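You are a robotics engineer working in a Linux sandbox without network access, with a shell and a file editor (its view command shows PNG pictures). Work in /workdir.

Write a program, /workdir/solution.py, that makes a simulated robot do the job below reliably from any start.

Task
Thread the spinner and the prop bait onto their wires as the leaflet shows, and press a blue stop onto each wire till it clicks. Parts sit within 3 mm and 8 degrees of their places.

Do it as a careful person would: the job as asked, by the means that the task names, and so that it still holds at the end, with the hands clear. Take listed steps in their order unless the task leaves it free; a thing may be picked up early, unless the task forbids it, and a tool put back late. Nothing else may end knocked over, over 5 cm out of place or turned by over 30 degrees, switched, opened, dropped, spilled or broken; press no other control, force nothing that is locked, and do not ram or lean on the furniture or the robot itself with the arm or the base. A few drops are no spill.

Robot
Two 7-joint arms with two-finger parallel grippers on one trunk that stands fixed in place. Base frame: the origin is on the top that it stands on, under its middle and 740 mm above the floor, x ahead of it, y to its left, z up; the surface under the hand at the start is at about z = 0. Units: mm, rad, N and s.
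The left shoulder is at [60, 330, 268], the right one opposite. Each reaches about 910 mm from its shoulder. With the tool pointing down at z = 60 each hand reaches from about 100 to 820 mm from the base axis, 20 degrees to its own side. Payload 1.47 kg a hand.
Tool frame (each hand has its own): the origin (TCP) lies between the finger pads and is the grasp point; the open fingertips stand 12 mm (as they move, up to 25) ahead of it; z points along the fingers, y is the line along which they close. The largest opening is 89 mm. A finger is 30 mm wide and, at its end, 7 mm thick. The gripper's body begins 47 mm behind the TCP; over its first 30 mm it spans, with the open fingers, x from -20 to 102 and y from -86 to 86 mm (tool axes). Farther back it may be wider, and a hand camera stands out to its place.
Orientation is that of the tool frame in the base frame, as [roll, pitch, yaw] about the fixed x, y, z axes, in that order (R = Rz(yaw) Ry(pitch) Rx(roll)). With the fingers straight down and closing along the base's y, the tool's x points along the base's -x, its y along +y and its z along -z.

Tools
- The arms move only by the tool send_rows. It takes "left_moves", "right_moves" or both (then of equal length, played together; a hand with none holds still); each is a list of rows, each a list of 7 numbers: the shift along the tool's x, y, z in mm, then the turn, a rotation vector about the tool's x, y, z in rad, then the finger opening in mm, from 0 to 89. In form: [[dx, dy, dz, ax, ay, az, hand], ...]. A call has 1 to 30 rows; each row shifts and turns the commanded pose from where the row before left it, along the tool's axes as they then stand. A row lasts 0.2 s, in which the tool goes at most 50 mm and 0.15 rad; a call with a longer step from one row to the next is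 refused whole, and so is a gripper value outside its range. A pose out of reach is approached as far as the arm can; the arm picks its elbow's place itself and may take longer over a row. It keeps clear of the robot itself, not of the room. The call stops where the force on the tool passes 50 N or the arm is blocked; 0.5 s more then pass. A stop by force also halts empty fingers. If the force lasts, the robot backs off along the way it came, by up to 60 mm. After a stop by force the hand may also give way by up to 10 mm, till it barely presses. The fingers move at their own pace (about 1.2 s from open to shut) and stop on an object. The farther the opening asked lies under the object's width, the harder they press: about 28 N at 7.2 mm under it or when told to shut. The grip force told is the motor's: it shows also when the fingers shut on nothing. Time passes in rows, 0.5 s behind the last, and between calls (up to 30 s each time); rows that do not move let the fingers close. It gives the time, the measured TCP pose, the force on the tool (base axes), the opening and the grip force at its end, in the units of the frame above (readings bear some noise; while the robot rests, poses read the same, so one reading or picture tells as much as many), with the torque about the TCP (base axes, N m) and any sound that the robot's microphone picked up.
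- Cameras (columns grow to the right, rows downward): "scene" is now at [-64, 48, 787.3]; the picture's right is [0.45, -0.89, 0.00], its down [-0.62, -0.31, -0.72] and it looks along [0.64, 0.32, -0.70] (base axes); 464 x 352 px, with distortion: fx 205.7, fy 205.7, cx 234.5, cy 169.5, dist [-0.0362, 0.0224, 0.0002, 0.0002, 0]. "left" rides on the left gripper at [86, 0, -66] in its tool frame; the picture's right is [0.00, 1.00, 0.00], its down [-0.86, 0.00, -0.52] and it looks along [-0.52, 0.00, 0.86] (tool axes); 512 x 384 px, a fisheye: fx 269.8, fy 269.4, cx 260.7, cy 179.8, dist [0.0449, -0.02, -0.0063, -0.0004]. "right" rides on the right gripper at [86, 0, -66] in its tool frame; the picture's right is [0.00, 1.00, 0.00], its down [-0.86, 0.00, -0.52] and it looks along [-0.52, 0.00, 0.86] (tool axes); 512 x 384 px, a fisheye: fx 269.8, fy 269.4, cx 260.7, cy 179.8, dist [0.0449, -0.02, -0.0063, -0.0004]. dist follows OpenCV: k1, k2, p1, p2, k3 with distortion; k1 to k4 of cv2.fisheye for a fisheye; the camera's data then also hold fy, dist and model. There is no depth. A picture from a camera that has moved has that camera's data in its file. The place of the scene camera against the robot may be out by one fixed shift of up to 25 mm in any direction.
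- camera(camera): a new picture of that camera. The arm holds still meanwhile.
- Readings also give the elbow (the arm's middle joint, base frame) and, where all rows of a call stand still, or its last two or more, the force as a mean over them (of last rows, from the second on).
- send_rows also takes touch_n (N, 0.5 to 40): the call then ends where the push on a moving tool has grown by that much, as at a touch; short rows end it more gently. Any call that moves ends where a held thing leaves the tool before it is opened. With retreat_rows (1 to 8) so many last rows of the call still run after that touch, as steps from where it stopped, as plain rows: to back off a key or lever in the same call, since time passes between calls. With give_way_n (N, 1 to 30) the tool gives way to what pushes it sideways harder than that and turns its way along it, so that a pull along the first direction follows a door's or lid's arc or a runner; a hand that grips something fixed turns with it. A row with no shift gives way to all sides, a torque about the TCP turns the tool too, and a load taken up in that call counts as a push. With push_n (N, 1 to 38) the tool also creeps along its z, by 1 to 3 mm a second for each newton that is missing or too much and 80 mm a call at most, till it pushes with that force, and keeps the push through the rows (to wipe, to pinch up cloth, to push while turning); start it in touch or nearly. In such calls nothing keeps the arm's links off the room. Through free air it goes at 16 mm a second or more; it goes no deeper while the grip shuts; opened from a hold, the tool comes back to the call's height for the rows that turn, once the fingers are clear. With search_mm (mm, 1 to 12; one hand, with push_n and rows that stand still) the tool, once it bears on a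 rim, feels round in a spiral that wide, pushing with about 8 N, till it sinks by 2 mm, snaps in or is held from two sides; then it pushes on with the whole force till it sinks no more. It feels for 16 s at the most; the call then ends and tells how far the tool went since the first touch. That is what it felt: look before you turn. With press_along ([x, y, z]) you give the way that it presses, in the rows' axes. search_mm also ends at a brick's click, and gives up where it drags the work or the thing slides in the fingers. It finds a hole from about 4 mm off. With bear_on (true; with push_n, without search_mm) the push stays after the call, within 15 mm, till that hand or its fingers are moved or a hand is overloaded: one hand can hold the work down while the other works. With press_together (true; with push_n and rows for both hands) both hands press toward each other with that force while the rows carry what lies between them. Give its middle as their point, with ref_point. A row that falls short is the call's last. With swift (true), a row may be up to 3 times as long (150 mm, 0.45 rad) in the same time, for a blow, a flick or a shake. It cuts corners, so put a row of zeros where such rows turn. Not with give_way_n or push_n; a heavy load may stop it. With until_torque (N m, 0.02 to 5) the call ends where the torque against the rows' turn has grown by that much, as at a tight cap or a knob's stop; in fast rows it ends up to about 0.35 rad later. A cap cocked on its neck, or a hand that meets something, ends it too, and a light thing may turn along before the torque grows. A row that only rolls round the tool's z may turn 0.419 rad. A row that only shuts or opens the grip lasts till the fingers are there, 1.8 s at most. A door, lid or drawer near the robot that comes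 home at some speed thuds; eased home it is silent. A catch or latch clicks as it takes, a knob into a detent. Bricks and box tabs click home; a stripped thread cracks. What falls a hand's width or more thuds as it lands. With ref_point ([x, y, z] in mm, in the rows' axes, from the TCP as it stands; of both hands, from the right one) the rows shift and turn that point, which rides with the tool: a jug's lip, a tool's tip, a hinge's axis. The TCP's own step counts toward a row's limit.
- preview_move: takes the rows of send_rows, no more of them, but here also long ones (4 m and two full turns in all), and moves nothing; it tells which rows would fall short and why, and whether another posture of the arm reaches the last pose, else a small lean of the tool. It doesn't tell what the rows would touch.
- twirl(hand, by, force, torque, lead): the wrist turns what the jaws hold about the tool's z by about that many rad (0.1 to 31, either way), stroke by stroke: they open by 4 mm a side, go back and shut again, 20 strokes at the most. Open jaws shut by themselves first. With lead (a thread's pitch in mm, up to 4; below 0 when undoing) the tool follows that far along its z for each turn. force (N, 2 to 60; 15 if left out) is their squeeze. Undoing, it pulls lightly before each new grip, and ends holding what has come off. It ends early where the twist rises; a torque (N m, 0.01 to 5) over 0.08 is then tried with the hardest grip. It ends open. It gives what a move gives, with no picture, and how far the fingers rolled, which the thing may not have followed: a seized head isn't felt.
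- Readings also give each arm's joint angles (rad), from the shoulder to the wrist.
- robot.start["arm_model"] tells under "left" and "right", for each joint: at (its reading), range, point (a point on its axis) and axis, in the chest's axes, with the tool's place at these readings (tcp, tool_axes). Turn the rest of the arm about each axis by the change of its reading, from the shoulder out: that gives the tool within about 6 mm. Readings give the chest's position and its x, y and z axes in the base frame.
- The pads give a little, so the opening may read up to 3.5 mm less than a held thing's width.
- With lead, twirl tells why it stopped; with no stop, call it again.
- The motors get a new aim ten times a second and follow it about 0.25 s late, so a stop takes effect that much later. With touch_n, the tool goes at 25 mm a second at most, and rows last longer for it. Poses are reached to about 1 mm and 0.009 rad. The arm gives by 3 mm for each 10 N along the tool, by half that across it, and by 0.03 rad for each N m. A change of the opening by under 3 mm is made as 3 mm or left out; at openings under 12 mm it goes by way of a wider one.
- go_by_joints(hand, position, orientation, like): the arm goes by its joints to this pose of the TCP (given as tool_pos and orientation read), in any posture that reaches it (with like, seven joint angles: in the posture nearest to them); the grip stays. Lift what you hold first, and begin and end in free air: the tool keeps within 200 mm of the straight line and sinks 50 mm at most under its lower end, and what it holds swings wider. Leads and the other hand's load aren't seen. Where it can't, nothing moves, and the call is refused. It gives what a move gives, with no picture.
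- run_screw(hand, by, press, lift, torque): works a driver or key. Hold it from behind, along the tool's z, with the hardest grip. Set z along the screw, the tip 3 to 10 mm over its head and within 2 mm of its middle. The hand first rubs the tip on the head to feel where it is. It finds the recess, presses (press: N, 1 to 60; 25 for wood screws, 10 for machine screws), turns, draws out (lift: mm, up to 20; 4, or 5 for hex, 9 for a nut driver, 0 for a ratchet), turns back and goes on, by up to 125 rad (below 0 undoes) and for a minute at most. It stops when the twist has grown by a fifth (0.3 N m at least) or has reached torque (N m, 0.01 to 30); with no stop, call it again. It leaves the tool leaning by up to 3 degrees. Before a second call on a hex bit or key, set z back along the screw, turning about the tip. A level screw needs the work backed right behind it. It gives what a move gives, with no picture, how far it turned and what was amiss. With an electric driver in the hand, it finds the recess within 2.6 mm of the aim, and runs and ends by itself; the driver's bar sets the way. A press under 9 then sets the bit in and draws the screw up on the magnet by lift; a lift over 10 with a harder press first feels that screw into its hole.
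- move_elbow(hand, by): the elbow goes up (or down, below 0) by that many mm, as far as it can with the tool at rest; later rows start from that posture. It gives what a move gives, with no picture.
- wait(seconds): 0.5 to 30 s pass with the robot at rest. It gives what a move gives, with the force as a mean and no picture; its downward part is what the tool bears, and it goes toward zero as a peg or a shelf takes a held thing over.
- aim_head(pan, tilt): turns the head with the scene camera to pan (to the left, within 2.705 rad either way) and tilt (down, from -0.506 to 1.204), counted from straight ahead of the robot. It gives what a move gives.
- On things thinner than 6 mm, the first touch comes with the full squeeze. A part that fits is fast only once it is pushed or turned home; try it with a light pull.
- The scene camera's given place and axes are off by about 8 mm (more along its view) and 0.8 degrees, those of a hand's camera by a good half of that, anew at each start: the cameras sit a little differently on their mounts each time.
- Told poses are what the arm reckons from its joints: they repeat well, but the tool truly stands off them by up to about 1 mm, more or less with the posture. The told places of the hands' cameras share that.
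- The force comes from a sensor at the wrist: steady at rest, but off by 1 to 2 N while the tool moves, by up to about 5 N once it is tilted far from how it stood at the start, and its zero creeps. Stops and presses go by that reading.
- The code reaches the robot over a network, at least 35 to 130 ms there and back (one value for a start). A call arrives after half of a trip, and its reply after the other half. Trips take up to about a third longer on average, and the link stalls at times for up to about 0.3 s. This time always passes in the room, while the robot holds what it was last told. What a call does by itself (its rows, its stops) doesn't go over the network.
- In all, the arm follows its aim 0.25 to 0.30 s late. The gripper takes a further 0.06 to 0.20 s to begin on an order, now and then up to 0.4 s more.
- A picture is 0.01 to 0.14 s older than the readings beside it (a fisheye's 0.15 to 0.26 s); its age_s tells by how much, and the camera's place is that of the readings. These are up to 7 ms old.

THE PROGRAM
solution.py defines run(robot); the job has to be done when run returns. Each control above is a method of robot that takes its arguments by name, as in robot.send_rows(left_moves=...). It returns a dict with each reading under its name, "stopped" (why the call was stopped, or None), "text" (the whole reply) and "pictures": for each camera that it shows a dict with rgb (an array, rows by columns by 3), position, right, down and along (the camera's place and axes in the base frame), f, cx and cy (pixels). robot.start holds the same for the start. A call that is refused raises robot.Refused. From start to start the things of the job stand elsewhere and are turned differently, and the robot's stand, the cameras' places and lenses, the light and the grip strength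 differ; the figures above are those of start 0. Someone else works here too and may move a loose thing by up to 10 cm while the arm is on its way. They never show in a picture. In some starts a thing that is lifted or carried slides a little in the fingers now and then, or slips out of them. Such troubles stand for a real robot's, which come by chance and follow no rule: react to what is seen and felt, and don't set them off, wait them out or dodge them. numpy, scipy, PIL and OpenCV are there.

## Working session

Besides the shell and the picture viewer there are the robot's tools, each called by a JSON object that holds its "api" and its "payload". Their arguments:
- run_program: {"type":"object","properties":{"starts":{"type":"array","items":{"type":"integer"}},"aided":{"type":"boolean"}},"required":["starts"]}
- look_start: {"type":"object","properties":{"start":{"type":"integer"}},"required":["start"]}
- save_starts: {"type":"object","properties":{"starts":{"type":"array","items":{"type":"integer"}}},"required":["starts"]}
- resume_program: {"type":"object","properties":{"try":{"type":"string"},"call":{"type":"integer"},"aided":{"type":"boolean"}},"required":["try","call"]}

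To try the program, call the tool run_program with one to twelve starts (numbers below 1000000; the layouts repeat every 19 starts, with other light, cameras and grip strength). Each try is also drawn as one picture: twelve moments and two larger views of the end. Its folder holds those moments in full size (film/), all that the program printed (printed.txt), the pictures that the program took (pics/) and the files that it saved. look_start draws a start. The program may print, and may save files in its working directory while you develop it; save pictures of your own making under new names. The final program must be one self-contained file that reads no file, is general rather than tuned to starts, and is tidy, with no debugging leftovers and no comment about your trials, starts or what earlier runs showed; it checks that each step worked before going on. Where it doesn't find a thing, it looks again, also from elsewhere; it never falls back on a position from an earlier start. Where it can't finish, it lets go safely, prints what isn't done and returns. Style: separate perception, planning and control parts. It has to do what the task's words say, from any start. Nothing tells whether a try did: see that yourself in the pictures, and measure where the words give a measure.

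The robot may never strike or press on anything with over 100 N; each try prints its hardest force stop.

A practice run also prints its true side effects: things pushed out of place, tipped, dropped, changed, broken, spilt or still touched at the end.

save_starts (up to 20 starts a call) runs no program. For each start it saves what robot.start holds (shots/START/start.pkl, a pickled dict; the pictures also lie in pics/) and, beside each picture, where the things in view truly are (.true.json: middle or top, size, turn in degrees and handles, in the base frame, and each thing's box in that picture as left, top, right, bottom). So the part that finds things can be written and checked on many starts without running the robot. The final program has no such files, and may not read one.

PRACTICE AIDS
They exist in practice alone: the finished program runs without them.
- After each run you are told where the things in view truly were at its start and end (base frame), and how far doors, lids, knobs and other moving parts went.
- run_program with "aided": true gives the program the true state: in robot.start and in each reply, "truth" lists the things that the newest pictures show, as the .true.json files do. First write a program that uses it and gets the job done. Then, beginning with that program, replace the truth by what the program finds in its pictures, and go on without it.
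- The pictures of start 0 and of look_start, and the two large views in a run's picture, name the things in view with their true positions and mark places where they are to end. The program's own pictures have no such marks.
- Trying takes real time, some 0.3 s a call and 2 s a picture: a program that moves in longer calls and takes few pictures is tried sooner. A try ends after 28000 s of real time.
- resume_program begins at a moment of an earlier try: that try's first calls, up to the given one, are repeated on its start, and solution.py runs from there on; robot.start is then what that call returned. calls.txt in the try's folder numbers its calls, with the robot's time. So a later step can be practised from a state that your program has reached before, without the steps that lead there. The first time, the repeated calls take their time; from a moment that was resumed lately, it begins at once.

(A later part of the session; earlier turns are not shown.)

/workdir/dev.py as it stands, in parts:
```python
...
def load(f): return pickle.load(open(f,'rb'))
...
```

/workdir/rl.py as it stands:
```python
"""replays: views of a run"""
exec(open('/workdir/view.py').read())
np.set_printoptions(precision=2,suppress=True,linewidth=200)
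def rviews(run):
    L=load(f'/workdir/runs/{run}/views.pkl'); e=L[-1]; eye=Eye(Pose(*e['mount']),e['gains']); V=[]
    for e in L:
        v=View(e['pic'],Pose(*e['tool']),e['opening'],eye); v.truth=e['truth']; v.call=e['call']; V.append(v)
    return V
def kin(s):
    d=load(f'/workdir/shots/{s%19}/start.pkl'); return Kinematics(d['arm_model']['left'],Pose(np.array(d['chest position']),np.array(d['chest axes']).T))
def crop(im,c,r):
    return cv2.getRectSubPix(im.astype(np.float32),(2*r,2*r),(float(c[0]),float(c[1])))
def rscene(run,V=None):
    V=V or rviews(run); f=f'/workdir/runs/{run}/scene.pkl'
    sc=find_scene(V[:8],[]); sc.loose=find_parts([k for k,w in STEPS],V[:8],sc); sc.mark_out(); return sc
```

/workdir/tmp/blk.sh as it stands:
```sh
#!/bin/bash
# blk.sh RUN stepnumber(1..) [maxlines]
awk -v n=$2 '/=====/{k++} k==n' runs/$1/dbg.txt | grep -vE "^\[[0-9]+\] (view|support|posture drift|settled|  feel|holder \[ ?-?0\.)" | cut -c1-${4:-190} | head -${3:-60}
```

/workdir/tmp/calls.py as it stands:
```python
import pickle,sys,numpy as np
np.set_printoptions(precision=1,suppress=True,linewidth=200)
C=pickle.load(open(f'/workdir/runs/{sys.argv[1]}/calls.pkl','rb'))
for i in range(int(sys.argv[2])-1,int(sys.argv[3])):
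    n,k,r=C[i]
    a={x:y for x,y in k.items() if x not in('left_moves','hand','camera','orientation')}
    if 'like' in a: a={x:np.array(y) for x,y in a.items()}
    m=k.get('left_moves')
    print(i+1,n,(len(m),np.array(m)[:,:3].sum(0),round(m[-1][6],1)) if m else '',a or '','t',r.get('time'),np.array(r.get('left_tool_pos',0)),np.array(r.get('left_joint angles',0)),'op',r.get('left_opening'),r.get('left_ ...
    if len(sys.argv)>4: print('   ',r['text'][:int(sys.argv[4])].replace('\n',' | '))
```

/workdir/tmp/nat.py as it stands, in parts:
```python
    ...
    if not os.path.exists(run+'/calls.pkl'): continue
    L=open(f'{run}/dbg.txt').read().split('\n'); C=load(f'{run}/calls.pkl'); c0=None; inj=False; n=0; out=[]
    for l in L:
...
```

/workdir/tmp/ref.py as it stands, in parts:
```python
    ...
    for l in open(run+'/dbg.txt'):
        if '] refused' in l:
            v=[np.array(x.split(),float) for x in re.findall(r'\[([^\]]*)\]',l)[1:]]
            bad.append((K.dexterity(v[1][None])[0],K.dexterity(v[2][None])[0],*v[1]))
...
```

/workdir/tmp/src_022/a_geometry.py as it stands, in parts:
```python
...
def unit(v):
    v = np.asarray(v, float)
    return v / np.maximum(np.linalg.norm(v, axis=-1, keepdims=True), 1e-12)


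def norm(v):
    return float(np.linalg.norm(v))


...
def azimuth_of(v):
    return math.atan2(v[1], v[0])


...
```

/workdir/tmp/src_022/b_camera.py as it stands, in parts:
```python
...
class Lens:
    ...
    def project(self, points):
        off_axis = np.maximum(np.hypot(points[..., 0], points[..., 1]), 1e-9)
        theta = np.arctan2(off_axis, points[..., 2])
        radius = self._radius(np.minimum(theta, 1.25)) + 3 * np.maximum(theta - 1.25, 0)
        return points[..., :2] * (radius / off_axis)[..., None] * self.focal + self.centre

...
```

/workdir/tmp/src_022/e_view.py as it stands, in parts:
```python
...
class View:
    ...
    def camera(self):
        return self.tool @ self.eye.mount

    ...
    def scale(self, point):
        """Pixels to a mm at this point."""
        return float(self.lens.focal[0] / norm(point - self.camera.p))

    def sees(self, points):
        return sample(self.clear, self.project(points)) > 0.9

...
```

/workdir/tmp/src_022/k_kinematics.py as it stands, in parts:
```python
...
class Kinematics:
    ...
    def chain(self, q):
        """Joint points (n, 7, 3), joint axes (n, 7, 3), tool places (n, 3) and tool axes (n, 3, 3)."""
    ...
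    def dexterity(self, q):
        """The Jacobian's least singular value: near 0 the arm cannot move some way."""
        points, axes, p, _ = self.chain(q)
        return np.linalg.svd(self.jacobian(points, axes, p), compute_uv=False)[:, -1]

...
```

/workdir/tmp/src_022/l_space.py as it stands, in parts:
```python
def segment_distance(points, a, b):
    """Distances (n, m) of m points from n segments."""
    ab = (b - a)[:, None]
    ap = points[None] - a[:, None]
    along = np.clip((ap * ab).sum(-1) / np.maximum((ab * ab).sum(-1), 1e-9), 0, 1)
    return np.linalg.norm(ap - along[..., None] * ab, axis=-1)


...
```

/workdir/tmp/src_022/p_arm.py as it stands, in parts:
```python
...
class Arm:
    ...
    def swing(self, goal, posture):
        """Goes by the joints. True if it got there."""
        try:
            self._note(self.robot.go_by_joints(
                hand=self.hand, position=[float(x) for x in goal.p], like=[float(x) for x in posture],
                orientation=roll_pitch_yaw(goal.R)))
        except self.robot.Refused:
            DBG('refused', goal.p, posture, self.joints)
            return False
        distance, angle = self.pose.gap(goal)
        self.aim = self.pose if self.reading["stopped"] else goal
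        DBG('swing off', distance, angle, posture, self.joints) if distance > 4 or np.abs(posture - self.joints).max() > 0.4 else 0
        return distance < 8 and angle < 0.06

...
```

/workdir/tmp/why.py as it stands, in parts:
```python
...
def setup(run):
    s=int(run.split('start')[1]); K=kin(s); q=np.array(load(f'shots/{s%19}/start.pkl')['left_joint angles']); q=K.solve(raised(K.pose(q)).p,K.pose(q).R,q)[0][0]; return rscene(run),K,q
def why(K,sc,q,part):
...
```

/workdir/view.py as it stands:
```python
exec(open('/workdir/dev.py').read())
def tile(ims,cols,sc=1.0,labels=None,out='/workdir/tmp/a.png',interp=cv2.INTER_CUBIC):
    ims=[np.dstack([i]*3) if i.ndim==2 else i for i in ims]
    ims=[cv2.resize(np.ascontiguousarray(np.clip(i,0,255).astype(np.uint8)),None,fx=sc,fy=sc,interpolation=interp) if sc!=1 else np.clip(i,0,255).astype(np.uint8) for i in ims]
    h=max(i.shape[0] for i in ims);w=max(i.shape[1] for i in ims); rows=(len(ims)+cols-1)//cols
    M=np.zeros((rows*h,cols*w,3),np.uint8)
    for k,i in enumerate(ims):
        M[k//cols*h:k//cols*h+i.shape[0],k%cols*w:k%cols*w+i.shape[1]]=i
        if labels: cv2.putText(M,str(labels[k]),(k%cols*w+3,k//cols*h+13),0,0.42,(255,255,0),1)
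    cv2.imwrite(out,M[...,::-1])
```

```bash
cd /workdir && for r in runs/02[12]_start*; do awk '/=====/{s=($3=="skirt")} s' $r/dbg.txt | grep -E "closed|MISSED|grasp \[" | grep -v "no grasp" | grep -B1 -E "closed|MISSED" | grep -v '^--' | sed -E 's/.*(lean.*) op.*/\1/' | paste - - | cut -c1-120 | head -4; done; cat tmp/t7.py; grep -n "view" runs/022_start7/dbg.txt | awk -F'[][]' '$2>180 && $2<200'; python tmp/calls.py 022_start7 189 196
```

```text
lean 46 Lt 46 pad [-7.5  0.  17.4] z 36 	[89] closed 14.8 [ 0.2 -0.1  0.5]
lean 46 Lt 46 pad [-7.5  0.  17.4] z 36 	[81] closed 14.7 [-0.6 -0.7  0.5]
lean 46 Lt 46 pad [-7.5  0.  17.4] z 36 	[78] closed 15.6 [0.8 0.1 0.7]
lean 46 Lt 46 pad [-7.5  0.  17.4] z 36 	[74] closed 14.8 [-0.5  0.1  0.8]
lean 46 Lt 46 pad [-7.5  0.  17.4] z 36 	[80] closed 16.7 [ 0.1 -0.3  0.1]
lean 46 Lt 46 pad [-7.5  0.  17.4] z 36 	[175] closed 16.0 [ 0.2 -0.9  0.7]
lean 46 Lt 46 pad [-7.5  0.  17.4] z 36 	[122] closed 16.3 [-0.1  0.6 -0. ]
lean 46 Lt 46 pad [-7.5  0.  17.4] z 36 	[113] closed 15.2 [0.5 0.1 0.6]
lean 46 Lt 46 pad [-7.5  0.  17.4] z 36 	[133] closed 16.0 [ 0.5 -0.3 -0.1]
lean 46 Lt 46 pad [-7.5  0.  17.4] z 36 	[128] closed 16.8 [-0.4  0.5 -0.2]
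lean -24 Lt 147 pad [-7.5  0.  17.4] z 20 SHIFT	[203] MISSED 40.8
lean 12 Lt 76 pad [-7.5  0.  15.9] z 20 SHIFT	[249] closed 31.2 [0.4 0.5 0.4]
lean 0 Lt 100 pad [-9.1  0.  19. ] z 36 	[375] closed 17.2 [ 0.8 -0.4 -0.2]
lean 46 Lt 46 pad [-7.5  0.  17.4] z 36 	[121] closed 16.0 [ 0.3 -0.5 -0. ]
lean 2 Lt 100 pad [-8.5  0.  18.5] z 36 	[207] MISSED 8.7
lean 0 Lt 100 pad [-9.2  0.  19.1] z 36 	[256] MISSED 8.7
lean 3 Lt 100 pad [-8.1  0.  18.1] z 36 	[303] MISSED 8.7
lean 48 Lt 122 pad [-4.   0.  16.9] z 19 SHIFT	[132] closed 16.4 [-0.3 -0.4  0.5]
lean -9 Lt 90 pad [-4.   0.  21.9] z 36 	[194] MISSED 8.0
lean -9 Lt 90 pad [-9.4  0.  22.2] z 36 	[251] MISSED 9.1
lean -9 Lt 90 pad [-4.   0.  21.7] z 36 	[303] MISSED 6.6
lean 46 Lt 46 pad [-7.5  0.  17.4] z 36 	[221] closed 15.1 [0.  0.6 0.5]
lean 0 Lt 99 pad [-4.   0.  15.9] z 20 SHIFT	[298] closed 30.7 [-0.1 -0.4  0.4]
lean 46 Lt 46 pad [-7.5  0.  17.4] z 36 	[380] closed 16.3 [-0.1  0.2 -0.3]
exec(open('/workdir/rl.py').read())
V=rviews(sys.argv[1]); c=np.array(eval(sys.argv[4]),float); ims=[];lab=[]
for i in range(int(sys.argv[2]),int(sys.argv[3])+1):
    v=V[i]; ims.append(crop(v.raw,v.project(c),32)); d=unit(v.camera.p-c); lab.append(f"{i} az{math.degrees(azimuth_of(d)):.0f} el{math.degrees(math.asin(d[2])):.0f} s{v.scale(c):.1f}")
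tile(ims,5,4,lab)
100:[186] view 37
101:[188] view 38
189 send_rows (1, array([ 7. ,  0.1, -0.4]), 28.4)  t 304.1 [548.7 527.3  67.5] [-0.3  0.5 -0.1  1.9  0.   0.9 -0.3] op 28.0 0.1  
190 send_rows (4, array([ 1.5,  0. , 11.5]), 28.4)  t 305.6 [549.  527.6  56.1] [-0.3  0.5 -0.1  1.9  0.   0.9 -0.3] op 28.0 0.0  
191 send_rows (3, array([-0.5,  0.1,  0.2]), 28.4)  t 306.8 [547.9 527.   56.1] [-0.3  0.5 -0.1  1.9  0.   0.9 -0.3] op 28.0 0.0  
192 send_rows (3, array([ 0.6, -0.4,  0. ]), 28.4)  t 308.0 [548.9 527.6  56. ] [-0.3  0.5 -0.1  1.9  0.   0.9 -0.3] op 28.0 0.1  
193 send_rows (7, array([ 3.6, -0.1, 26.9]), 28.4) {'touch_n': 4} t 310.1 [549.  527.7  28.7] [-0.3  0.6 -0.1  1.9  0.   0.8 -0.3] op 28.0 0.0  
194 send_rows (1, array([0., 0., 0.]), 0.0)  t 311.5 [549.1 527.7  28.9] [-0.3  0.6 -0.1  1.9  0.   0.8 -0.3] op 8.0 27.8  
195 send_rows (1, array([0., 0., 0.]), 28.4)  t 312.7 [549.  527.6  28.8] [-0.3  0.6 -0.1  1.9  0.   0.8 -0.3] op 28.0 0.1  
196 send_rows (4, array([ -5.1,   0.4, -38.7]), 28.4)  t 314.1 [548.  527.5  67.7] [-0.3  0.5 -0.1  1.9  0.   0.9 -0.3] op 28.0 0.1  
```

```bash
cd /workdir && cat > tmp/t23.py <<'EOF'
exec(open('/workdir/rl.py').read())
V=rviews('022_start7'); c=np.array([519,524,9.]); ims=[];lab=[]
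for i in range(31,41):
    v=V[i]; ims.append(crop(v.raw,v.project(c),56)); d=unit(v.camera.p-c); lab.append(f"{i} az{math.degrees(azimuth_of(d)):.0f} el{math.degrees(math.asin(d[2])):.0f} s{v.scale(c):.1f}")
tile(ims,5,2.6,lab); print([t for t in V[38].truth if 'skirt' in t['name']])
EOF
python tmp/t23.py
```

```text
[{'name': 'lure skirt', 'centre': [517.0, 523.0, 9.0], 'size': [26.0, 23.0, 42.0], 'yaw': 97.0, 'tilt': 99, 'foot_top_z': [-5.0, 24.0]}]
```

View /workdir/tmp/a.png

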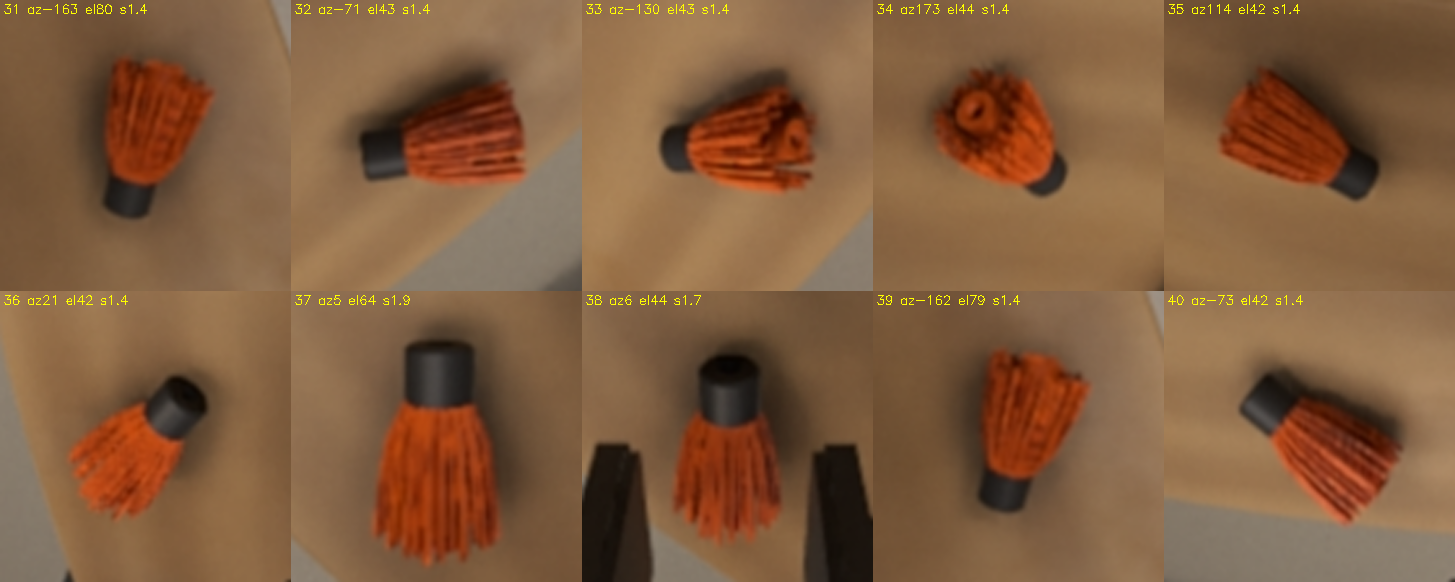

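```bash
cd /workdir && cat > tmp/refu.py <<'EOF'
exec(open('/workdir/rl.py').read()); import re
A=[];R=[]
def feats(K,q0,q1):
    q=np.linspace(q0,q1,21); P,ax,p,Rm=K.chain(q); d=K.dexterity(q)
    dev=segment_distance(p,p[:1],p[-1:]).max(); 
    return dict(d0=d[0],d1=d[-1],dmin=d.min(),dq=np.abs(q1-q0).max(),dev=dev,sink=min(p[0,2],p[-1,2])-p[:,2].min(),dist=norm(p[-1]-p[0]))
for run in sorted(glob.glob('runs/02[12]_start*')):
    s=int(run.split('start')[1]); K=kin(s); C=load(f'{run}/calls.pkl')
    for i,(n,k,r) in enumerate(C):
        if n=='go_by_joints':
            q0=np.array(C[i-1][2]['left_joint angles']); f=feats(K,q0,np.array(k['like'])); f['t']=r['time']-C[i-1][2]['time']; f['off']=np.abs(np.array(r['left_joint angles'])-k['like']).max(); A.append(f)
    seen=set()
    for l in open(f'{run}/dbg.txt'):
        if '] refused' in l:
            call=int(l[1:l.index(']')]); v=[np.array(x.split(),float) for x in re.findall(r'\[([^\]]*)\]',l)[1:]]; q0=np.array(C[call-1][2]['left_joint angles'])
            if call in seen: continue
            seen.add(call); f=feats(K,q0,v[1]); print(run[5:],call,q0.round(1),v[1],{a:round(float(b),2) for a,b in f.items()},'elbow',np.round(C[call-1][2]['left_elbow']))
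print(len(A))
for k in A[0]: print(k,np.percentile([f[k] for f in A],[0,1,5,50,95,99,100]))
for lo,hi in ((0,30),(30,60),(60,80),(80,150),(150,300)): print(lo,hi,np.percentile([f['t'] for f in A if lo<=f['dist']<hi],[5,25,50]))
EOF
python tmp/refu.py | cut -c1-260
```

```text
021_start0 279 [-0.3  0.   0.6  2.1  1.8 -0.5 -1.4] [-0.1 -0.1  0.2  2.2  1.2  0.1 -1.3] {'d0': 0.1, 'd1': 0.11, 'dmin': 0.0, 'dq': 0.58, 'dev': 17.52, 'sink': 0.0, 'dist': 40.91} elbow [114. 317. 560.]Traceback (most recent call last):
  File "/workdir/tmp/refu.py", line 11, in <module>
    q0=np.array(C[i-1][2]['left_joint angles']); f=feats(K,q0,np.array(k['like'])); f['t']=r['time']-C[i-1][2]['time']; f['off']=np.abs(np.array(r['left_joint angles'])-k['like']).max(); A.append(f)
                ~~~~~~~~~^^^^^^^^^^^^^^^^^^^^^
KeyError: 'left_joint angles'
```

```bash
cd /workdir && sed -i "s/    for i,(n,k,r) in enumerate(C):/    for i in range(1,len(C)): C[i]=(C[i][0],C[i][1],{**C[i-1][2],**C[i][2]})\n    for i,(n,k,r) in enumerate(C):/" tmp/refu.py && python tmp/refu.py | cut -c1-260
```

```text
021_start0 279 [-0.3  0.   0.6  2.1  1.8 -0.5 -1.4] [-0.1 -0.1  0.2  2.2  1.2  0.1 -1.3] {'d0': 0.1, 'd1': 0.11, 'dmin': 0.0, 'dq': 0.58, 'dev': 17.52, 'sink': 0.0, 'dist': 40.91} elbow [114. 317. 560.]
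021_start1 120 [-0.1 -0.1  0.3  2.4 -0.8  0.2  1. ] [-0.  -0.1 -0.1  2.3 -1.5 -0.3  1.3] {'d0': 0.14, 'd1': 0.04, 'dmin': 0.01, 'dq': 0.66, 'dev': 17.24, 'sink': 0.0, 'dist': 66.94} elbow [ 74. 314. 565.]
021_start12 81 [-0.8  0.1  0.8  2.   2.2 -0.5 -1.9] [-0.5 -0.1  0.4  2.3  1.6 -0.  -1.7] {'d0': 0.14, 'd1': 0.07, 'dmin': 0.0, 'dq': 0.6, 'dev': 20.57, 'sink': 0.0, 'dist': 56.56} elbow [123. 342. 559.]
021_start12 82 [-0.8  0.   0.8  1.9  2.5 -0.6 -2.2] [-0.5 -0.2  0.4  2.2  1.8 -0.1 -1.8] {'d0': 0.17, 'd1': 0.04, 'dmin': 0.02, 'dq': 0.65, 'dev': 21.38, 'sink': 0.0, 'dist': 69.76} elbow [118. 340. 560.]
021_start12 84 [-0.6 -0.1  0.5  2.   2.1 -0.3 -2. ] [-0.4 -0.2  0.3  2.2  1.6  0.1 -1.7] {'d0': 0.06, 'd1': 0.11, 'dmin': 0.02, 'dq': 0.45, 'dev': 12.97, 'sink': 0.0, 'dist': 92.93} elbow [ 90. 322. 564.]
021_start4 223 [-0.6 -0.3  0.1  2.4 -2.1 -0.6  1.7] [-0.3 -0.1  0.1  2.3 -1.6 -0.   1.6] {'d0': 0.16, 'd1': 0.07, 'dmin': 0.01, 'dq': 0.57, 'dev': 7.76, 'sink': 0.0, 'dist': 122.57} elbow [ 43. 312. 565.]
021_start4 224 [-0.7 -0.3  0.2  2.2 -2.3 -0.7  2. ] [-0.4 -0.1  0.2  2.2 -1.7 -0.1  1.7] {'d0': 0.21, 'd1': 0.04, 'dmin': 0.01, 'dq': 0.6, 'dev': 11.09, 'sink': 0.0, 'dist': 143.22} elbow [ 39. 300. 563.]
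021_start4 225 [-0.7 -0.3  0.3  2.1 -2.4 -0.8  2.1] [-0.4 -0.1  0.2  2.1 -1.7 -0.1  1.8] {'d0': 0.25, 'd1': 0.04, 'dmin': 0.01, 'dq': 0.71, 'dev': 18.26, 'sink': 0.0, 'dist': 163.25} elbow [ 41. 295. 563.]
021_start4 227 [-0.6 -0.2  0.3  2.  -2.  -0.4  2. ] [-0.5 -0.1  0.4  2.1 -1.5  0.   1.7] {'d0': 0.09, 'd1': 0.08, 'dmin': 0.01, 'dq': 0.53, 'dev': 15.71, 'sink': 0.0, 'dist': 75.39} elbow [ 68. 315. 565.]
021_start4 228 [-0.8 -0.1  0.5  1.7 -2.4 -0.5  2.4] [-0.5 -0.1  0.5  1.9 -1.7 -0.   1.9] {'d0': 0.11, 'd1': 0.08, 'dmin': 0.02, 'dq': 0.66, 'dev': 16.59, 'sink': 0.0, 'dist': 100.07} elbow [ 80. 313. 565.]
021_start4 230 [-0.7 -0.   0.6  1.6 -2.2 -0.3  2.4] [-0.5 -0.   0.5  1.9 -1.6  0.1  1.9] {'d0': 0.01, 'd1': 0.12, 'dmin': 0.01, 'dq': 0.59, 'dev': 11.33, 'sink': 0.0, 'dist': 94.79} elbow [105. 328. 562.]
021_start4 231 [-1.9 -0.2  1.6  1.4 -2.2 -0.5  2.6] [-1.4 -0.1  1.2  1.6 -1.8 -0.2  2.2] {'d0': 0.11, 'd1': 0.03, 'dmin': 0.03, 'dq': 0.49, 'dev': 14.37, 'sink': 0.0, 'dist': 48.6} elbow [129. 290. 555.]
021_start4 233 [-1.6 -0.3  1.3  1.4 -1.6 -0.4  2.2] [-1.  -0.1  0.8  1.8 -1.4  0.1  1.9] {'d0': 0.04, 'd1': 0.11, 'dmin': 0.0, 'dq': 0.62, 'dev': 25.72, 'sink': 0.0, 'dist': 187.89} elbow [113. 269. 554.]
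021_start4 234 [-2.3 -0.5  1.4  0.9 -1.7 -0.7  2.8] [-1.6 -0.3  1.1  1.3 -1.5 -0.3  2.4] {'d0': 0.08, 'd1': 0.02, 'dmin': 0.02, 'dq': 0.67, 'dev': 30.15, 'sink': 0.0, 'dist': 88.4} elbow [186. 261. 529.]
021_start4 236 [-2.  -0.4  1.1  1.  -1.5 -0.5  2.7] [-1.4 -0.3  0.9  1.4 -1.3 -0.2  2.3] {'d0': 0.05, 'd1': 0.05, 'dmin': 0.04, 'dq': 0.59, 'dev': 21.82, 'sink': 0.0, 'dist': 90.26} elbow [145. 256. 543.]
021_start4 237 [-2.4 -0.5  1.3  0.6 -1.6 -0.6  3.1] [-1.7 -0.3  1.   1.1 -1.4 -0.2  2.5] {'d0': 0.02, 'd1': 0.04, 'dmin': 0.01, 'dq': 0.67, 'dev': 37.46, 'sink': 0.0, 'dist': 109.52} elbow [177. 285. 538.]
021_start4 238 [-2.4 -0.5  1.3  0.6 -1.6 -0.6  3.1] [-1.7 -0.3  1.   1.1 -1.4 -0.2  2.5] {'d0': 0.02, 'd1': 0.04, 'dmin': 0.01, 'dq': 0.68, 'dev': 38.63, 'sink': 0.0, 'dist': 110.29} elbow [178. 286. 538.]
021_start4 264 [-0.4 -0.3  0.1  2.5 -0.8  0.2  1. ] [-0.3  0.1 -0.3  2.1 -1.4 -0.4  1.2] {'d0': 0.16, 'd1': 0.07, 'dmin': 0.01, 'dq': 0.58, 'dev': 20.88, 'sink': 0.0, 'dist': 138.41} elbow [ 24. 308. 563.]
021_start4 265 [-0.2 -0.4  0.   2.5 -0.6  0.3  0.8] [-0.2  0.1 -0.3  2.  -1.3 -0.4  1.1] {'d0': 0.24, 'd1': 0.07, 'dmin': 0.01, 'dq': 0.72, 'dev': 15.97, 'sink': 0.0, 'dist': 152.59} elbow [ -1. 314. 559.]
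021_start4 267 [-0.2 -0.1 -0.2  2.1 -1.  -0.   0.9] [-0.1  0.2 -0.4  1.8 -1.5 -0.5  1.2] {'d0': 0.07, 'd1': 0.1, 'dmin': 0.0, 'dq': 0.54, 'dev': 20.25, 'sink': 0.0, 'dist': 67.93} elbow [ 74. 342. 565.]
021_start6 634 [ 0.2  0.1 -0.7  2.1  1.   0.3 -1.1] [ 0.3  0.2 -0.3  2.   1.6 -0.4 -1.2] {'d0': 0.16, 'd1': 0.07, 'dmin': 0.01, 'dq': 0.65, 'dev': 28.12, 'sink': 0.0, 'dist': 137.17} elbow [128. 349. 557.]
021_start6 678 [ 0.8 -0.9 -0.6  2.7  1.8 -0.3  2.3] [ 0.8 -0.9 -0.6  2.7  1.1 -0.1  2.1] {'d0': 0.08, 'd1': 0.14, 'dmin': 0.02, 'dq': 0.66, 'dev': 10.03, 'sink': 0.0, 'dist': 60.0} elbow [-70. 499. 475.]
022_start10 179 [ 0.1  0.3 -0.2  1.9 -1.6  0.2  1.7] [ 0.2  0.1 -0.7  2.1 -2.1 -0.7  1.5] {'d0': 0.17, 'd1': 0.21, 'dmin': 0.02, 'dq': 0.95, 'dev': 5.2, 'sink': 0.0, 'dist': 190.86} elbow [192. 324. 535.]
022_start10 325 [-0.9  0.4  1.5  2.   2.  -0.6 -2.1] [-0.5 -0.1  0.5  2.3  1.3  0.2 -1.6] {'d0': 0.2, 'd1': 0.15, 'dmin': 0.01, 'dq': 1.04, 'dev': 39.13, 'sink': 20.39, 'dist': 167.95} elbow [167. 384. 541.]
022_start10 326 [-1.   0.4  1.5  1.8  2.1 -0.6 -2.5] [-0.  -0.3 -0.2  2.4  1.   0.5 -1.4] {'d0': 0.21, 'd1': 0.27, 'dmin': 0.01, 'dq': 1.7, 'dev': 64.77, 'sink': 10.63, 'dist': 164.81} elbow [167. 393. 539.]
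022_start10 327 [-1.   0.3  1.5  1.8  2.1 -0.6 -2.4] [-1.1 -0.4  1.1  2.2  1.1  0.2 -0.9] {'d0': 0.17, 'd1': 0.21, 'dmin': 0.0, 'dq': 1.49, 'dev': 48.84, 'sink': 0.0, 'dist': 57.32} elbow [149. 374. 549.]
022_start10 377 [ 0.2 -0.4  0.   2.5  2.2 -0.6 -1.7] [-0.2 -0.3  0.   2.4  1.1  0.5 -1.5] {'d0': 0.2, 'd1': 0.27, 'dmin': 0.02, 'dq': 1.12, 'dev': 38.38, 'sink': 0.0, 'dist': 157.16} elbow [-17. 342. 555.]
022_start10 843 [-0.3 -0.1 -0.1  2.3 -0.9  0.2  1.1] [-0.2  0.1 -0.3  2.1 -2.1 -0.8  1.5] {'d0': 0.16, 'd1': 0.24, 'dmin': 0.0, 'dq': 1.17, 'dev': 63.47, 'sink': 0.0, 'dist': 146.39} elbow [ 92. 342. 564.]
022_start12 116 [-0.4 -0.2  0.   2.4 -0.9  0.2  1.1] [ 0.2  0.  -0.6  2.1 -2.1 -0.7  1.5] {'d0': 0.15, 'd1': 0.2, 'dmin': 0.01, 'dq': 1.16, 'dev': 67.42, 'sink': 0.0, 'dist': 166.34} elbow [ 51. 325. 566.]
022_start12 1409 [-0.4  0.7  0.4  1.3 -1.5  0.2  1.1] [-0.5 -0.2  0.1  2.5 -1.9 -0.7  1.3] {'d0': 0.15, 'd1': 0.2, 'dmin': 0.01, 'dq': 1.16, 'dev': 17.04, 'sink': 0.0, 'dist': 406.58} elbow [268. 402. 469.]
022_start13 533 [ 0.3 -0.4 -0.   2.5  2.2 -0.6 -1.7] [-0.2 -0.3 -0.1  2.5  1.   0.6 -1.5] {'d0': 0.2, 'd1': 0.31, 'dmin': 0.02, 'dq': 1.23, 'dev': 56.54, 'sink': 0.0, 'dist': 92.15} elbow [-10. 350. 557.]
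022_start13 1159 [-0.  -0.7 -0.1  2.8  1.3  0.6 -2. ] [ 0.4 -0.   0.2  2.2  2.1 -0.9 -1.3] {'d0': 0.28, 'd1': 0.28, 'dmin': 0.02, 'dq': 1.5, 'dev': 63.86, 'sink': 0.0, 'dist': 48.78} elbow [-95. 332. 522.]
022_start16 1609 [-1.  -0.7  0.7  2.4 -2.7 -1.4  0.2] [-1.  -0.7  0.7  2.4 -2.7 -1.4 -0.4] {'d0': 0.42, 'd1': 0.41, 'dmin': 0.41, 'dq': 0.6, 'dev': 0.08, 'sink': 0.0, 'dist': 10.95} elbow [ -3. 169. 511.]
022_start16 1657 [-1.  -0.7  0.7  2.4 -2.7 -1.4  0.2] [-0.9 -0.7  0.7  2.4 -2.7 -1.4 -1.1] {'d0': 0.42, 'd1': 0.41, 'dmin': 0.41, 'dq': 1.3, 'dev': 0.28, 'sink': 0.0, 'dist': 20.25} elbow [ -3. 169. 510.]
022_start16 1861 [ 1.4  0.5 -2.1  1.8  0.9  1.8  1. ] [ 0.6 -0.4 -0.9  2.   0.3  1.3  1. ] {'d0': 0.3, 'd1': 0.29, 'dmin': 0.03, 'dq': 1.2, 'dev': 76.0, 'sink': 75.45, 'dist': 25.74} elbow [128. 233. 541.]
022_start16 1862 [ 1.4  0.4 -2.2  2.   1.   1.8  0.5] [ 0.6 -0.5 -1.   2.2  0.6  1.1  0.3] {'d0': 0.32, 'd1': 0.3, 'dmin': 0.04, 'dq': 1.17, 'dev': 86.89, 'sink': 86.65, 'dist': 27.32} elbow [113. 251. 550.]
022_start16 1863 [ 1.2  0.3 -1.9  2.   1.1  1.7  0.1] [ 0.8 -0.4 -1.2  2.2  0.7  1.1 -0. ] {'d0': 0.22, 'd1': 0.23, 'dmin': 0.03, 'dq': 0.73, 'dev': 42.2, 'sink': 40.25, 'dist': 13.17} elbow [130. 282. 553.]
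022_start16 1864 [ 1.3  0.3 -2.1  2.2  1.2  1.7 -0.3] [ 0.5 -0.4 -0.9  2.4  0.9  1.  -0.6] {'d0': 0.28, 'd1': 0.29, 'dmin': 0.01, 'dq': 1.18, 'dev': 57.44, 'sink': 53.44, 'dist': 44.67} elbow [118. 280. 556.]
022_start16 1881 [ 0.   0.3  0.1  1.8 -1.   0.5  1.3] [-0.   0.4 -0.7  1.8 -2.  -1.   1.4] {'d0': 0.29, 'd1': 0.3, 'dmin': 0.01, 'dq': 1.55, 'dev': 70.86, 'sink': 0.0, 'dist': 210.04} elbow [197. 320. 532.]
022_start16 1986 [ 0.4 -0.9 -0.6  2.5  2.4 -0.6  2.5] [ 0.4 -0.8 -0.6  2.6  0.8 -0.   2. ] {'d0': 0.32, 'd1': 0.22, 'dmin': 0.04, 'dq': 1.63, 'dev': 72.29, 'sink': 0.0, 'dist': 161.63} elbow [-114.  448.  479.]
022_start16 1987 [ 0.4 -0.9 -0.6  2.5  1.9 -0.4  2.3] [ 0.4 -0.8 -0.6  2.6  0.3  0.1  1.9] {'d0': 0.16, 'd1': 0.32, 'dmin': 0.04, 'dq': 1.63, 'dev': 63.02, 'sink': 0.0, 'dist': 156.78} elbow [-106.  437.  491.]
022_start16 1988 [ 0.5 -0.9 -0.6  2.3  2.1 -0.5  1.4] [-0.2 -0.8 -0.2  2.6  1.1  0.2  1.7] {'d0': 0.21, 'd1': 0.19, 'dmin': 0.01, 'dq': 0.95, 'dev': 54.71, 'sink': 0.0, 'dist': 29.23} elbow [-95. 451. 491.]
022_start17 1462 [-0.8 -0.3  0.1  2.4 -2.1 -0.6  1.7] [ 0.1 -0.2  0.2  2.4 -1.3  0.9  2.2] {'d0': 0.16, 'd1': 0.41, 'dmin': 0.03, 'dq': 1.47, 'dev': 66.9, 'sink': 0.0, 'dist': 155.84} elbow [ 42. 308. 564.]
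022_start7 806 [-0.4  0.   0.1  2.2 -1.6  0.2  1.8] [ 0.6  0.  -0.8  2.1 -2.2 -0.6  1.8] {'d0': 0.17, 'd1': 0.16, 'dmin': 0.01, 'dq': 0.95, 'dev': 40.35, 'sink': 0.0, 'dist': 218.4} elbow [122. 347. 559.]
022_start7 1268 [-0.7 -0.4  0.2  2.5 -2.1 -0.7  1.6] [-0.  -0.2  0.2  2.4 -1.5  0.3  1.8] {'d0': 0.21, 'd1': 0.18, 'dmin': 0.02, 'dq': 0.97, 'dev': 32.13, 'sink': 0.0, 'dist': 190.63} elbow [ 13. 276. 557.]
022_start8 568 [ 0.2 -0.3 -0.1  2.5  0.4  0.5 -2.6] [ 0.3 -0.3  0.2  2.5  2.1 -0.8 -1.3] {'d0': 0.31, 'd1': 0.25, 'dmin': 0.03, 'dq': 1.74, 'dev': 76.47, 'sink': 0.0, 'dist': 134.57} elbow [ 19. 342. 563.]
022_start8 569 [ 0.1 -0.6  0.   2.6  0.8  0.3 -2.3] [ 0.  -0.3  0.5  2.5  2.2 -0.7 -1.4] {'d0': 0.23, 'd1': 0.22, 'dmin': 0.02, 'dq': 1.4, 'dev': 38.02, 'sink': 0.0, 'dist': 117.69} elbow [-50. 337. 545.]
022_start8 692 [ 0.  -0.6 -0.2  2.8 -1.   0.4  1.1] [ 0.  -0.1 -0.6  2.3 -2.2 -0.7  1.5] {'d0': 0.24, 'd1': 0.21, 'dmin': 0.01, 'dq': 1.2, 'dev': 72.51, 'sink': 0.0, 'dist': 28.25} elbow [-73. 346. 534.]
4947
d0 [0.   0.11 0.19 0.35 0.47 0.5  0.52]
d1 [0.   0.11 0.19 0.35 0.47 0.5  0.52]
dmin [0.   0.04 0.15 0.33 0.46 0.5  0.51]
dq [0.07 0.18 0.32 0.61 0.72 1.08 1.69]
dev [  0.     0.     0.     1.17  16.02  32.3  127.41]
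sink [ 0.    0.    0.    0.    4.13 10.03 24.92]
dist [  0.18   0.53   1.04  22.93 141.12 202.32 504.92]
t [0.7 1.  1.2 1.5 2.  2.7 7.2]
off [0.   0.   0.   0.02 0.1  0.16 0.52]
0 30 [1.3 1.4 1.5]
30 60 [1.1 1.4 1.5]
60 80 [1.  1.2 1.4]
80 150 [1.2 1.4 1.5]
150 300 [1.32 1.5  1.6 ]
```

```bash
cd /workdir && tmp/blk.sh 022_start8 1 40 170; echo; tmp/blk.sh 022_start12 8 30 170; echo;  tmp/blk.sh 022_start16 11 30 170
```

```text
[28] ===== propeller prop bait 33.7
[28] grasp [466.8 180.5  26. ] az 48 lean 34 Lt 34 pad [-11.2   0.   21. ] z 7  op 24.5 [ 0.5 -0.2  0.2  2.2 -0.6  1.1  1.7]
[37] again propeller [466.5 179.2  26.3] [ 0. -0.  1.] 1.02 [0.89] 2
[41] closed 10.3 [ 0.3 -0.2 -0.6]
[43] in hand 0.2 score 141 next 85
[43] thread plan 45 -180 51.83783783783784 [ 0.3 -0.4 -0.1  2.5 -0.7  0.9  1.4]
[51] in hand -0.2 score 310 next 202
[52] INJECT [541.3 332.9 222.7]
[54] SLIPPED 0.0 [541.4 333.3 222.3] None
[69] on wire propeller 72
[69] shows 297 1.0 -0.19
[83] on wire propeller 42
[83] shows 292 1.0 -0.2
[99] look for propeller []
[121] mount [ 1.2 -2.5  2.4] [-7.6 -2.  -1.7] holder [579.  369.9   0. ] -135.0 boards 2 True True
[121] [('skirt', [549.0, 541.0, 21.0], 1.0), ('striped body', [619.0, 276.0, 24.0], 1.0), ('red bead', [476.0, 404.0, 7.0], 1.0), ('white bead', [684.0, 444.0, 19.0], 1.0
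[141] mount [ 1.2 -2.5  2.4] [-7.6 -2.  -1.7] holder [578.9 370.    0. ] -135.0 boards 2 True True
[141] [('skirt', [549.0, 541.0, 21.0], 1.0), ('striped body', [619.0, 276.0, 24.0], 1.0), ('red bead', [476.0, 404.0, 7.0], 1.0), ('white bead', [585.0, 194.0, 7.0], 1.0)
[161] mount [ 1.2 -2.5  2.4] [-7.6 -2.  -1.7] holder [579.2 370.4   0. ] -135.0 boards 2 True True
[161] [('skirt', [549.0, 542.0, 21.0], 1.0), ('striped body', [619.0, 277.0, 24.0], 1.0), ('red bead', [476.0, 405.0, 7.0], 1.0), ('spinner blade', [503.0, 454.0, 6.0], 0
[161] grasp [420.7 223.1  26. ] az 48 lean 46 Lt 46 pad [-11.3   0.   21.1] z 7  op 24.5 [ 0.4 -0.4  0.3  2.5 -0.8  1.1  1.9]
[172] again propeller [420.2 222.   24.3] [ 0. -0.  1.] 0.99 [0.86] 2
[178] closed 10.3 [-0.1  0.3  0.6]
[180] in hand -0.0 score 213 next 122
[180] thread plan 45 -180 59.729729729729726 [ 0.3 -0.5  0.   2.6 -0.9  0.9  1.7]
[187] in hand -0.0 score 433 next 248
[190]   stopped at 183.7 [-0.1 -0.8  1.5]
[191]   stopped at 183.6 [-0.3 -0.7  1.8]
[191] enter False [ 1.3 -1.   7.6] [-0.3 -0.7  1.8]
[192] heard thud
[192] thread plan 45 -180 59.729729729729726 [ 0.3 -0.5  0.1  2.6 -0.9  0.9  1.7]
[196] in hand -0.0 score 435 next 249
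[200] enter True [  0.3  -0.  -14.4] [-0.3 -0.9  0.3]
[204] seated 21.2 [-0.1 -0.8  0.4]
[210] on wire propeller 41
[210] shows 199 1.0 0.44
[210] askew -3.9

[756] ===== spinner blade spinner 1133.0
[756] grasp [547.5 354.6   5.8] az -123 lean 35 Lt 58 pad [-10.6   0.   20.4] z 6  op 24.5 [-0.3  0.4  0.1  1.5  0.4  1.8 -2.4]
[764] again spinner blade [547.8 354.2   5.7] [-0.2 -0.4  0.9] 1.03 [0.86] 2
[768] closed 10.4 [0.1 0.1 0.6]
[770] in hand -0.2 score 196 next 95
[770] thread plan -30 -75 123.0 [-0.3 -0.3  0.   2.5  1.2  0.6 -1.6]
[777] in hand 0.2 score 334 next 165
[779] INJECT [643.9 362.8 198.1]
[781] SLIPPED 0.0 [643.9 362.9 198.1] None
[799] on wire spinner blade 95
[799] shows 208 0.33 -0.07
[819] on wire spinner blade 95
[819] shows 208 0.33 -0.06
[842] look for spinner blade []
[863] mount [-3.7  0.1  4.2] [ 8.9 10.7 -4.6] holder [618.7 321.6   0. ] -135.1 boards 2 True True
[863] [('head', [640.0, 217.0, 13.0], 1.0), ('white bead', [867.0, 425.0, 7.0], -0.1), ('stop', [751.0, 382.0, 19.0], 1.0), ('stop', [326.0, 220.0, 7.0], 1.0)]
[883] mount [-3.7  0.1  4.2] [ 8.9 10.7 -4.6] holder [618.6 321.8   0. ] -135.1 boards 2 True True
[883] [('head', [640.0, 217.0, 13.0], 1.0), ('white bead', [867.0, 426.0, 7.0], -0.0), ('stop', [327.0, 220.0, 6.0], -0.0), ('stop', [751.0, 383.0, 19.0], 1.0)]
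[903] mount [-3.7  0.1  4.2] [ 8.9 10.7 -4.6] holder [618.8 321.7   0. ] -135.1 boards 2 True True
[903] [('head', [640.0, 217.0, 13.0], 1.0), ('white bead', [867.0, 425.0, 7.0], -0.1), ('stop', [328.0, 222.0, 6.0], -0.0), ('stop', [751.0, 382.0, 19.0], 1.0)]
[923] mount [-3.7  0.1  4.2] [ 8.9 10.7 -4.6] holder [618.7 321.7   0. ] -135.1 boards 2 True True
[923] [('head', [640.0, 218.0, 13.0], 1.0), ('white bead', [867.0, 426.0, 7.0], -0.0), ('stop', [327.0, 220.0, 6.0], 0.0), ('stop', [751.0, 383.0, 19.0], 1.0)]
[943] mount [-3.7  0.1  4.2] [ 8.9 10.7 -4.6] holder [618.8 321.9   0. ] -135.0 boards 2 True True
[943] [('head', [640.0, 217.0, 13.0], 1.0), ('white bead', [866.0, 426.0, 7.0], -0.0), ('stop', [327.0, 221.0, 6.0], -0.0), ('stop', [751.0, 383.0, 19.0], 1.0)]
[963] mount [-3.7  0.1  4.2] [ 8.9 10.7 -4.6] holder [618.9 321.9   0. ] -135.0 boards 2 True True
[963] [('head', [640.0, 217.0, 13.0], 1.0), ('white bead', [867.0, 426.0, 7.0], -0.1), ('stop', [327.0, 221.0, 6.0], 0.0), ('stop', [751.0, 383.0, 19.0], 1.0)]
[963] FAILED STEP spinner blade Unfinished('the part was not found')

[1767] ===== propeller prop bait 2694.8
[1767] grasp [405.6 269.8  26. ] az 36 lean 46 Lt 46 pad [-11.3   0.   21.1] z 7  op 24.5 [ 0.7 -0.7 -0.1  2.7 -0.9  1.1  1.7]
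[1774] again propeller [405.2 268.3  25.9] [ 0. -0.  1.] 0.99 [0.85] 2
[1780] closed 10.3 [0.1 0.1 0.9]
[1782] in hand 0.4 score 222 next 126
[1782] thread plan -55 -180 128.0 [-0.6  0.2 -0.   1.8  0.8  1.3 -2. ]
[1786] INJECT [484.7 397.6 270.2]
[1787] heard thud
[1788] SLIPPED 0.0 [484.7 397.6 270. ] None
[1808] look for propeller [(array([476.1, 391.5,   9.6]), array([ 1. , -0.1, -0.2]))]
[1808] no grasp [476.1 391.5   9.6] [ 1.  -0.1 -0.2]
[1841] again propeller [475.9 391.    9.2] [ 1.  -0.  -0.1] 0.75 [0.6] 5
[1841] grasp [475.9 391.    8.1] az -180 lean 0 Lt 96 pad [-8.6  0.  15.7] z 6 SHIFT op 67.96215355320872 [ 1.6  0.6 -2.   2.1  0.5  1.4  2.5]
[1850] again propeller [475.8 391.2   9.2] [ 1.  -0.  -0.1] 0.78 [0.7] 7
[1855] closed 54.0 [-0.7  0.1  0. ]
[1857] in hand 0.2 score 168 next 139
[1861] REFUSED go_by_joints it found no way there; nothing moved
[1861] refused [479.3 380.8 380. ] [ 0.6 -0.4 -0.9  2.   0.3  1.3  1. ] [ 1.4  0.5 -2.1  1.8  0.9  1.8  1. ]
[1862] REFUSED go_by_joints it found no way there; nothing moved
[1862] refused [482.3 378.1 336.2] [ 0.6 -0.5 -1.   2.2  0.6  1.1  0.3] [ 1.4  0.4 -2.2  2.   1.   1.8  0.5]
[1863] REFUSED go_by_joints it found no way there; nothing moved
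[1863] refused [516.9 385.2 320. ] [ 0.8 -0.4 -1.2  2.2  0.7  1.1 -0. ] [ 1.2  0.3 -1.9  2.   1.1  1.7  0.1]
[1863] FAILED STEP propeller Unfinished('the part could neither be threaded nor set down')
[1863] REFUSED go_by_joints it found no way there; nothing moved
[1863] refused [501.2 386.8 303.3] [ 0.7 -0.5 -1.2  2.3  0.8  1.  -0.2] [ 1.2  0.3 -1.9  2.   1.1  1.7  0.1]
[1863] REFUSED go_by_joints it found no way there; nothing moved
[1863] refused [495.9 378.2 286.6] [ 0.2 -0.4 -0.7  2.5  1.2  1.  -1.1] [ 1.2  0.3 -1.9  2.   1.1  1.7  0.1]
[1864] REFUSED go_by_joints it found no way there; nothing moved
[1864] refused [498.6 382.5 320. ] [ 0.5 -0.4 -0.9  2.4  0.9  1.  -0.6] [ 1.3  0.3 -2.1  2.2  1.2  1.7 -0.3]
[1865] heard thud
```

```bash
cd /workdir && cat > tmp/t24.py <<'EOF'
exec(open('/workdir/rl.py').read())
cases=[('022_start12',(542,383,5),'blade'),('022_start11',(412,371,6),'prop'),('022_start12',(415,291,18),'prop'),('022_start16',(477,391,6),'prop'),('022_start13',(580,370,10),'blade'),('022_start8',(297,101,7),'stop')]
ims=[];lab=[]
for run,c,n in cases:
    V=rviews(run); c=np.array(c,float); ok=[(i,v) for i,v in enumerate(V) if any(n in t['name'] and norm(np.subtract(t['centre'],c))<4 for t in v.truth or []) and v.sees(c)]
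    t=[t for t in ok[0][1].truth if n in t['name'] and norm(np.subtract(t['centre'],c))<4][0]; print(run,t,len(ok))
    for i,v in ok[:7]+[ok[-1]]*(7-len(ok[:7])):
        ims.append(cv2.resize(crop(v.raw,v.project(c),int(42*v.scale(c))),(180,180),interpolation=cv2.INTER_CUBIC)); d=unit(v.camera.p-c); lab.append(f"{i} el{math.degrees(math.asin(d[2])):.0f} s{v.scale(c):.1f}")
tile(ims,7,1,lab)
EOF
python tmp/t24.py
```

```text
022_start12 {'name': 'spinner blade', 'centre': [542.0, 383.0, 5.0], 'size': [40.0, 25.0, 30.0], 'yaw': -70.0, 'tilt': 136, 'foot_top_z': [-22.0, 31.0]} 30
022_start11 {'name': 'lure propeller', 'centre': [412.0, 371.0, 6.0], 'size': [54.0, 12.0, 12.0], 'yaw': 133.0, 'tilt': 99, 'foot_top_z': [-2.0, 14.0]} 83
022_start12 {'name': 'lure propeller', 'centre': [415.0, 291.0, 18.0], 'size': [54.0, 12.0, 12.0], 'yaw': -76.0, 'tilt': 99, 'foot_top_z': [10.0, 26.0]} 92
022_start16 {'name': 'lure propeller', 'centre': [477.0, 391.0, 6.0], 'size': [54.0, 12.0, 12.0], 'yaw': -87.0, 'tilt': 80, 'foot_top_z': [-2.0, 14.0]} 10
022_start13 {'name': 'spinner blade', 'centre': [580.0, 370.0, 10.0], 'size': [40.0, 25.0, 30.0], 'yaw': -161.0, 'tilt': 90, 'foot_top_z': [-8.0, 28.0]} 11
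022_start8 {'name': 'wire stop', 'centre': [297.0, 101.0, 7.0], 'size': [12.0, 12.0, 14.0], 'yaw': -97.0, 'tilt': 0, 'foot_top_z': [0.0, 14.0]} 20
```

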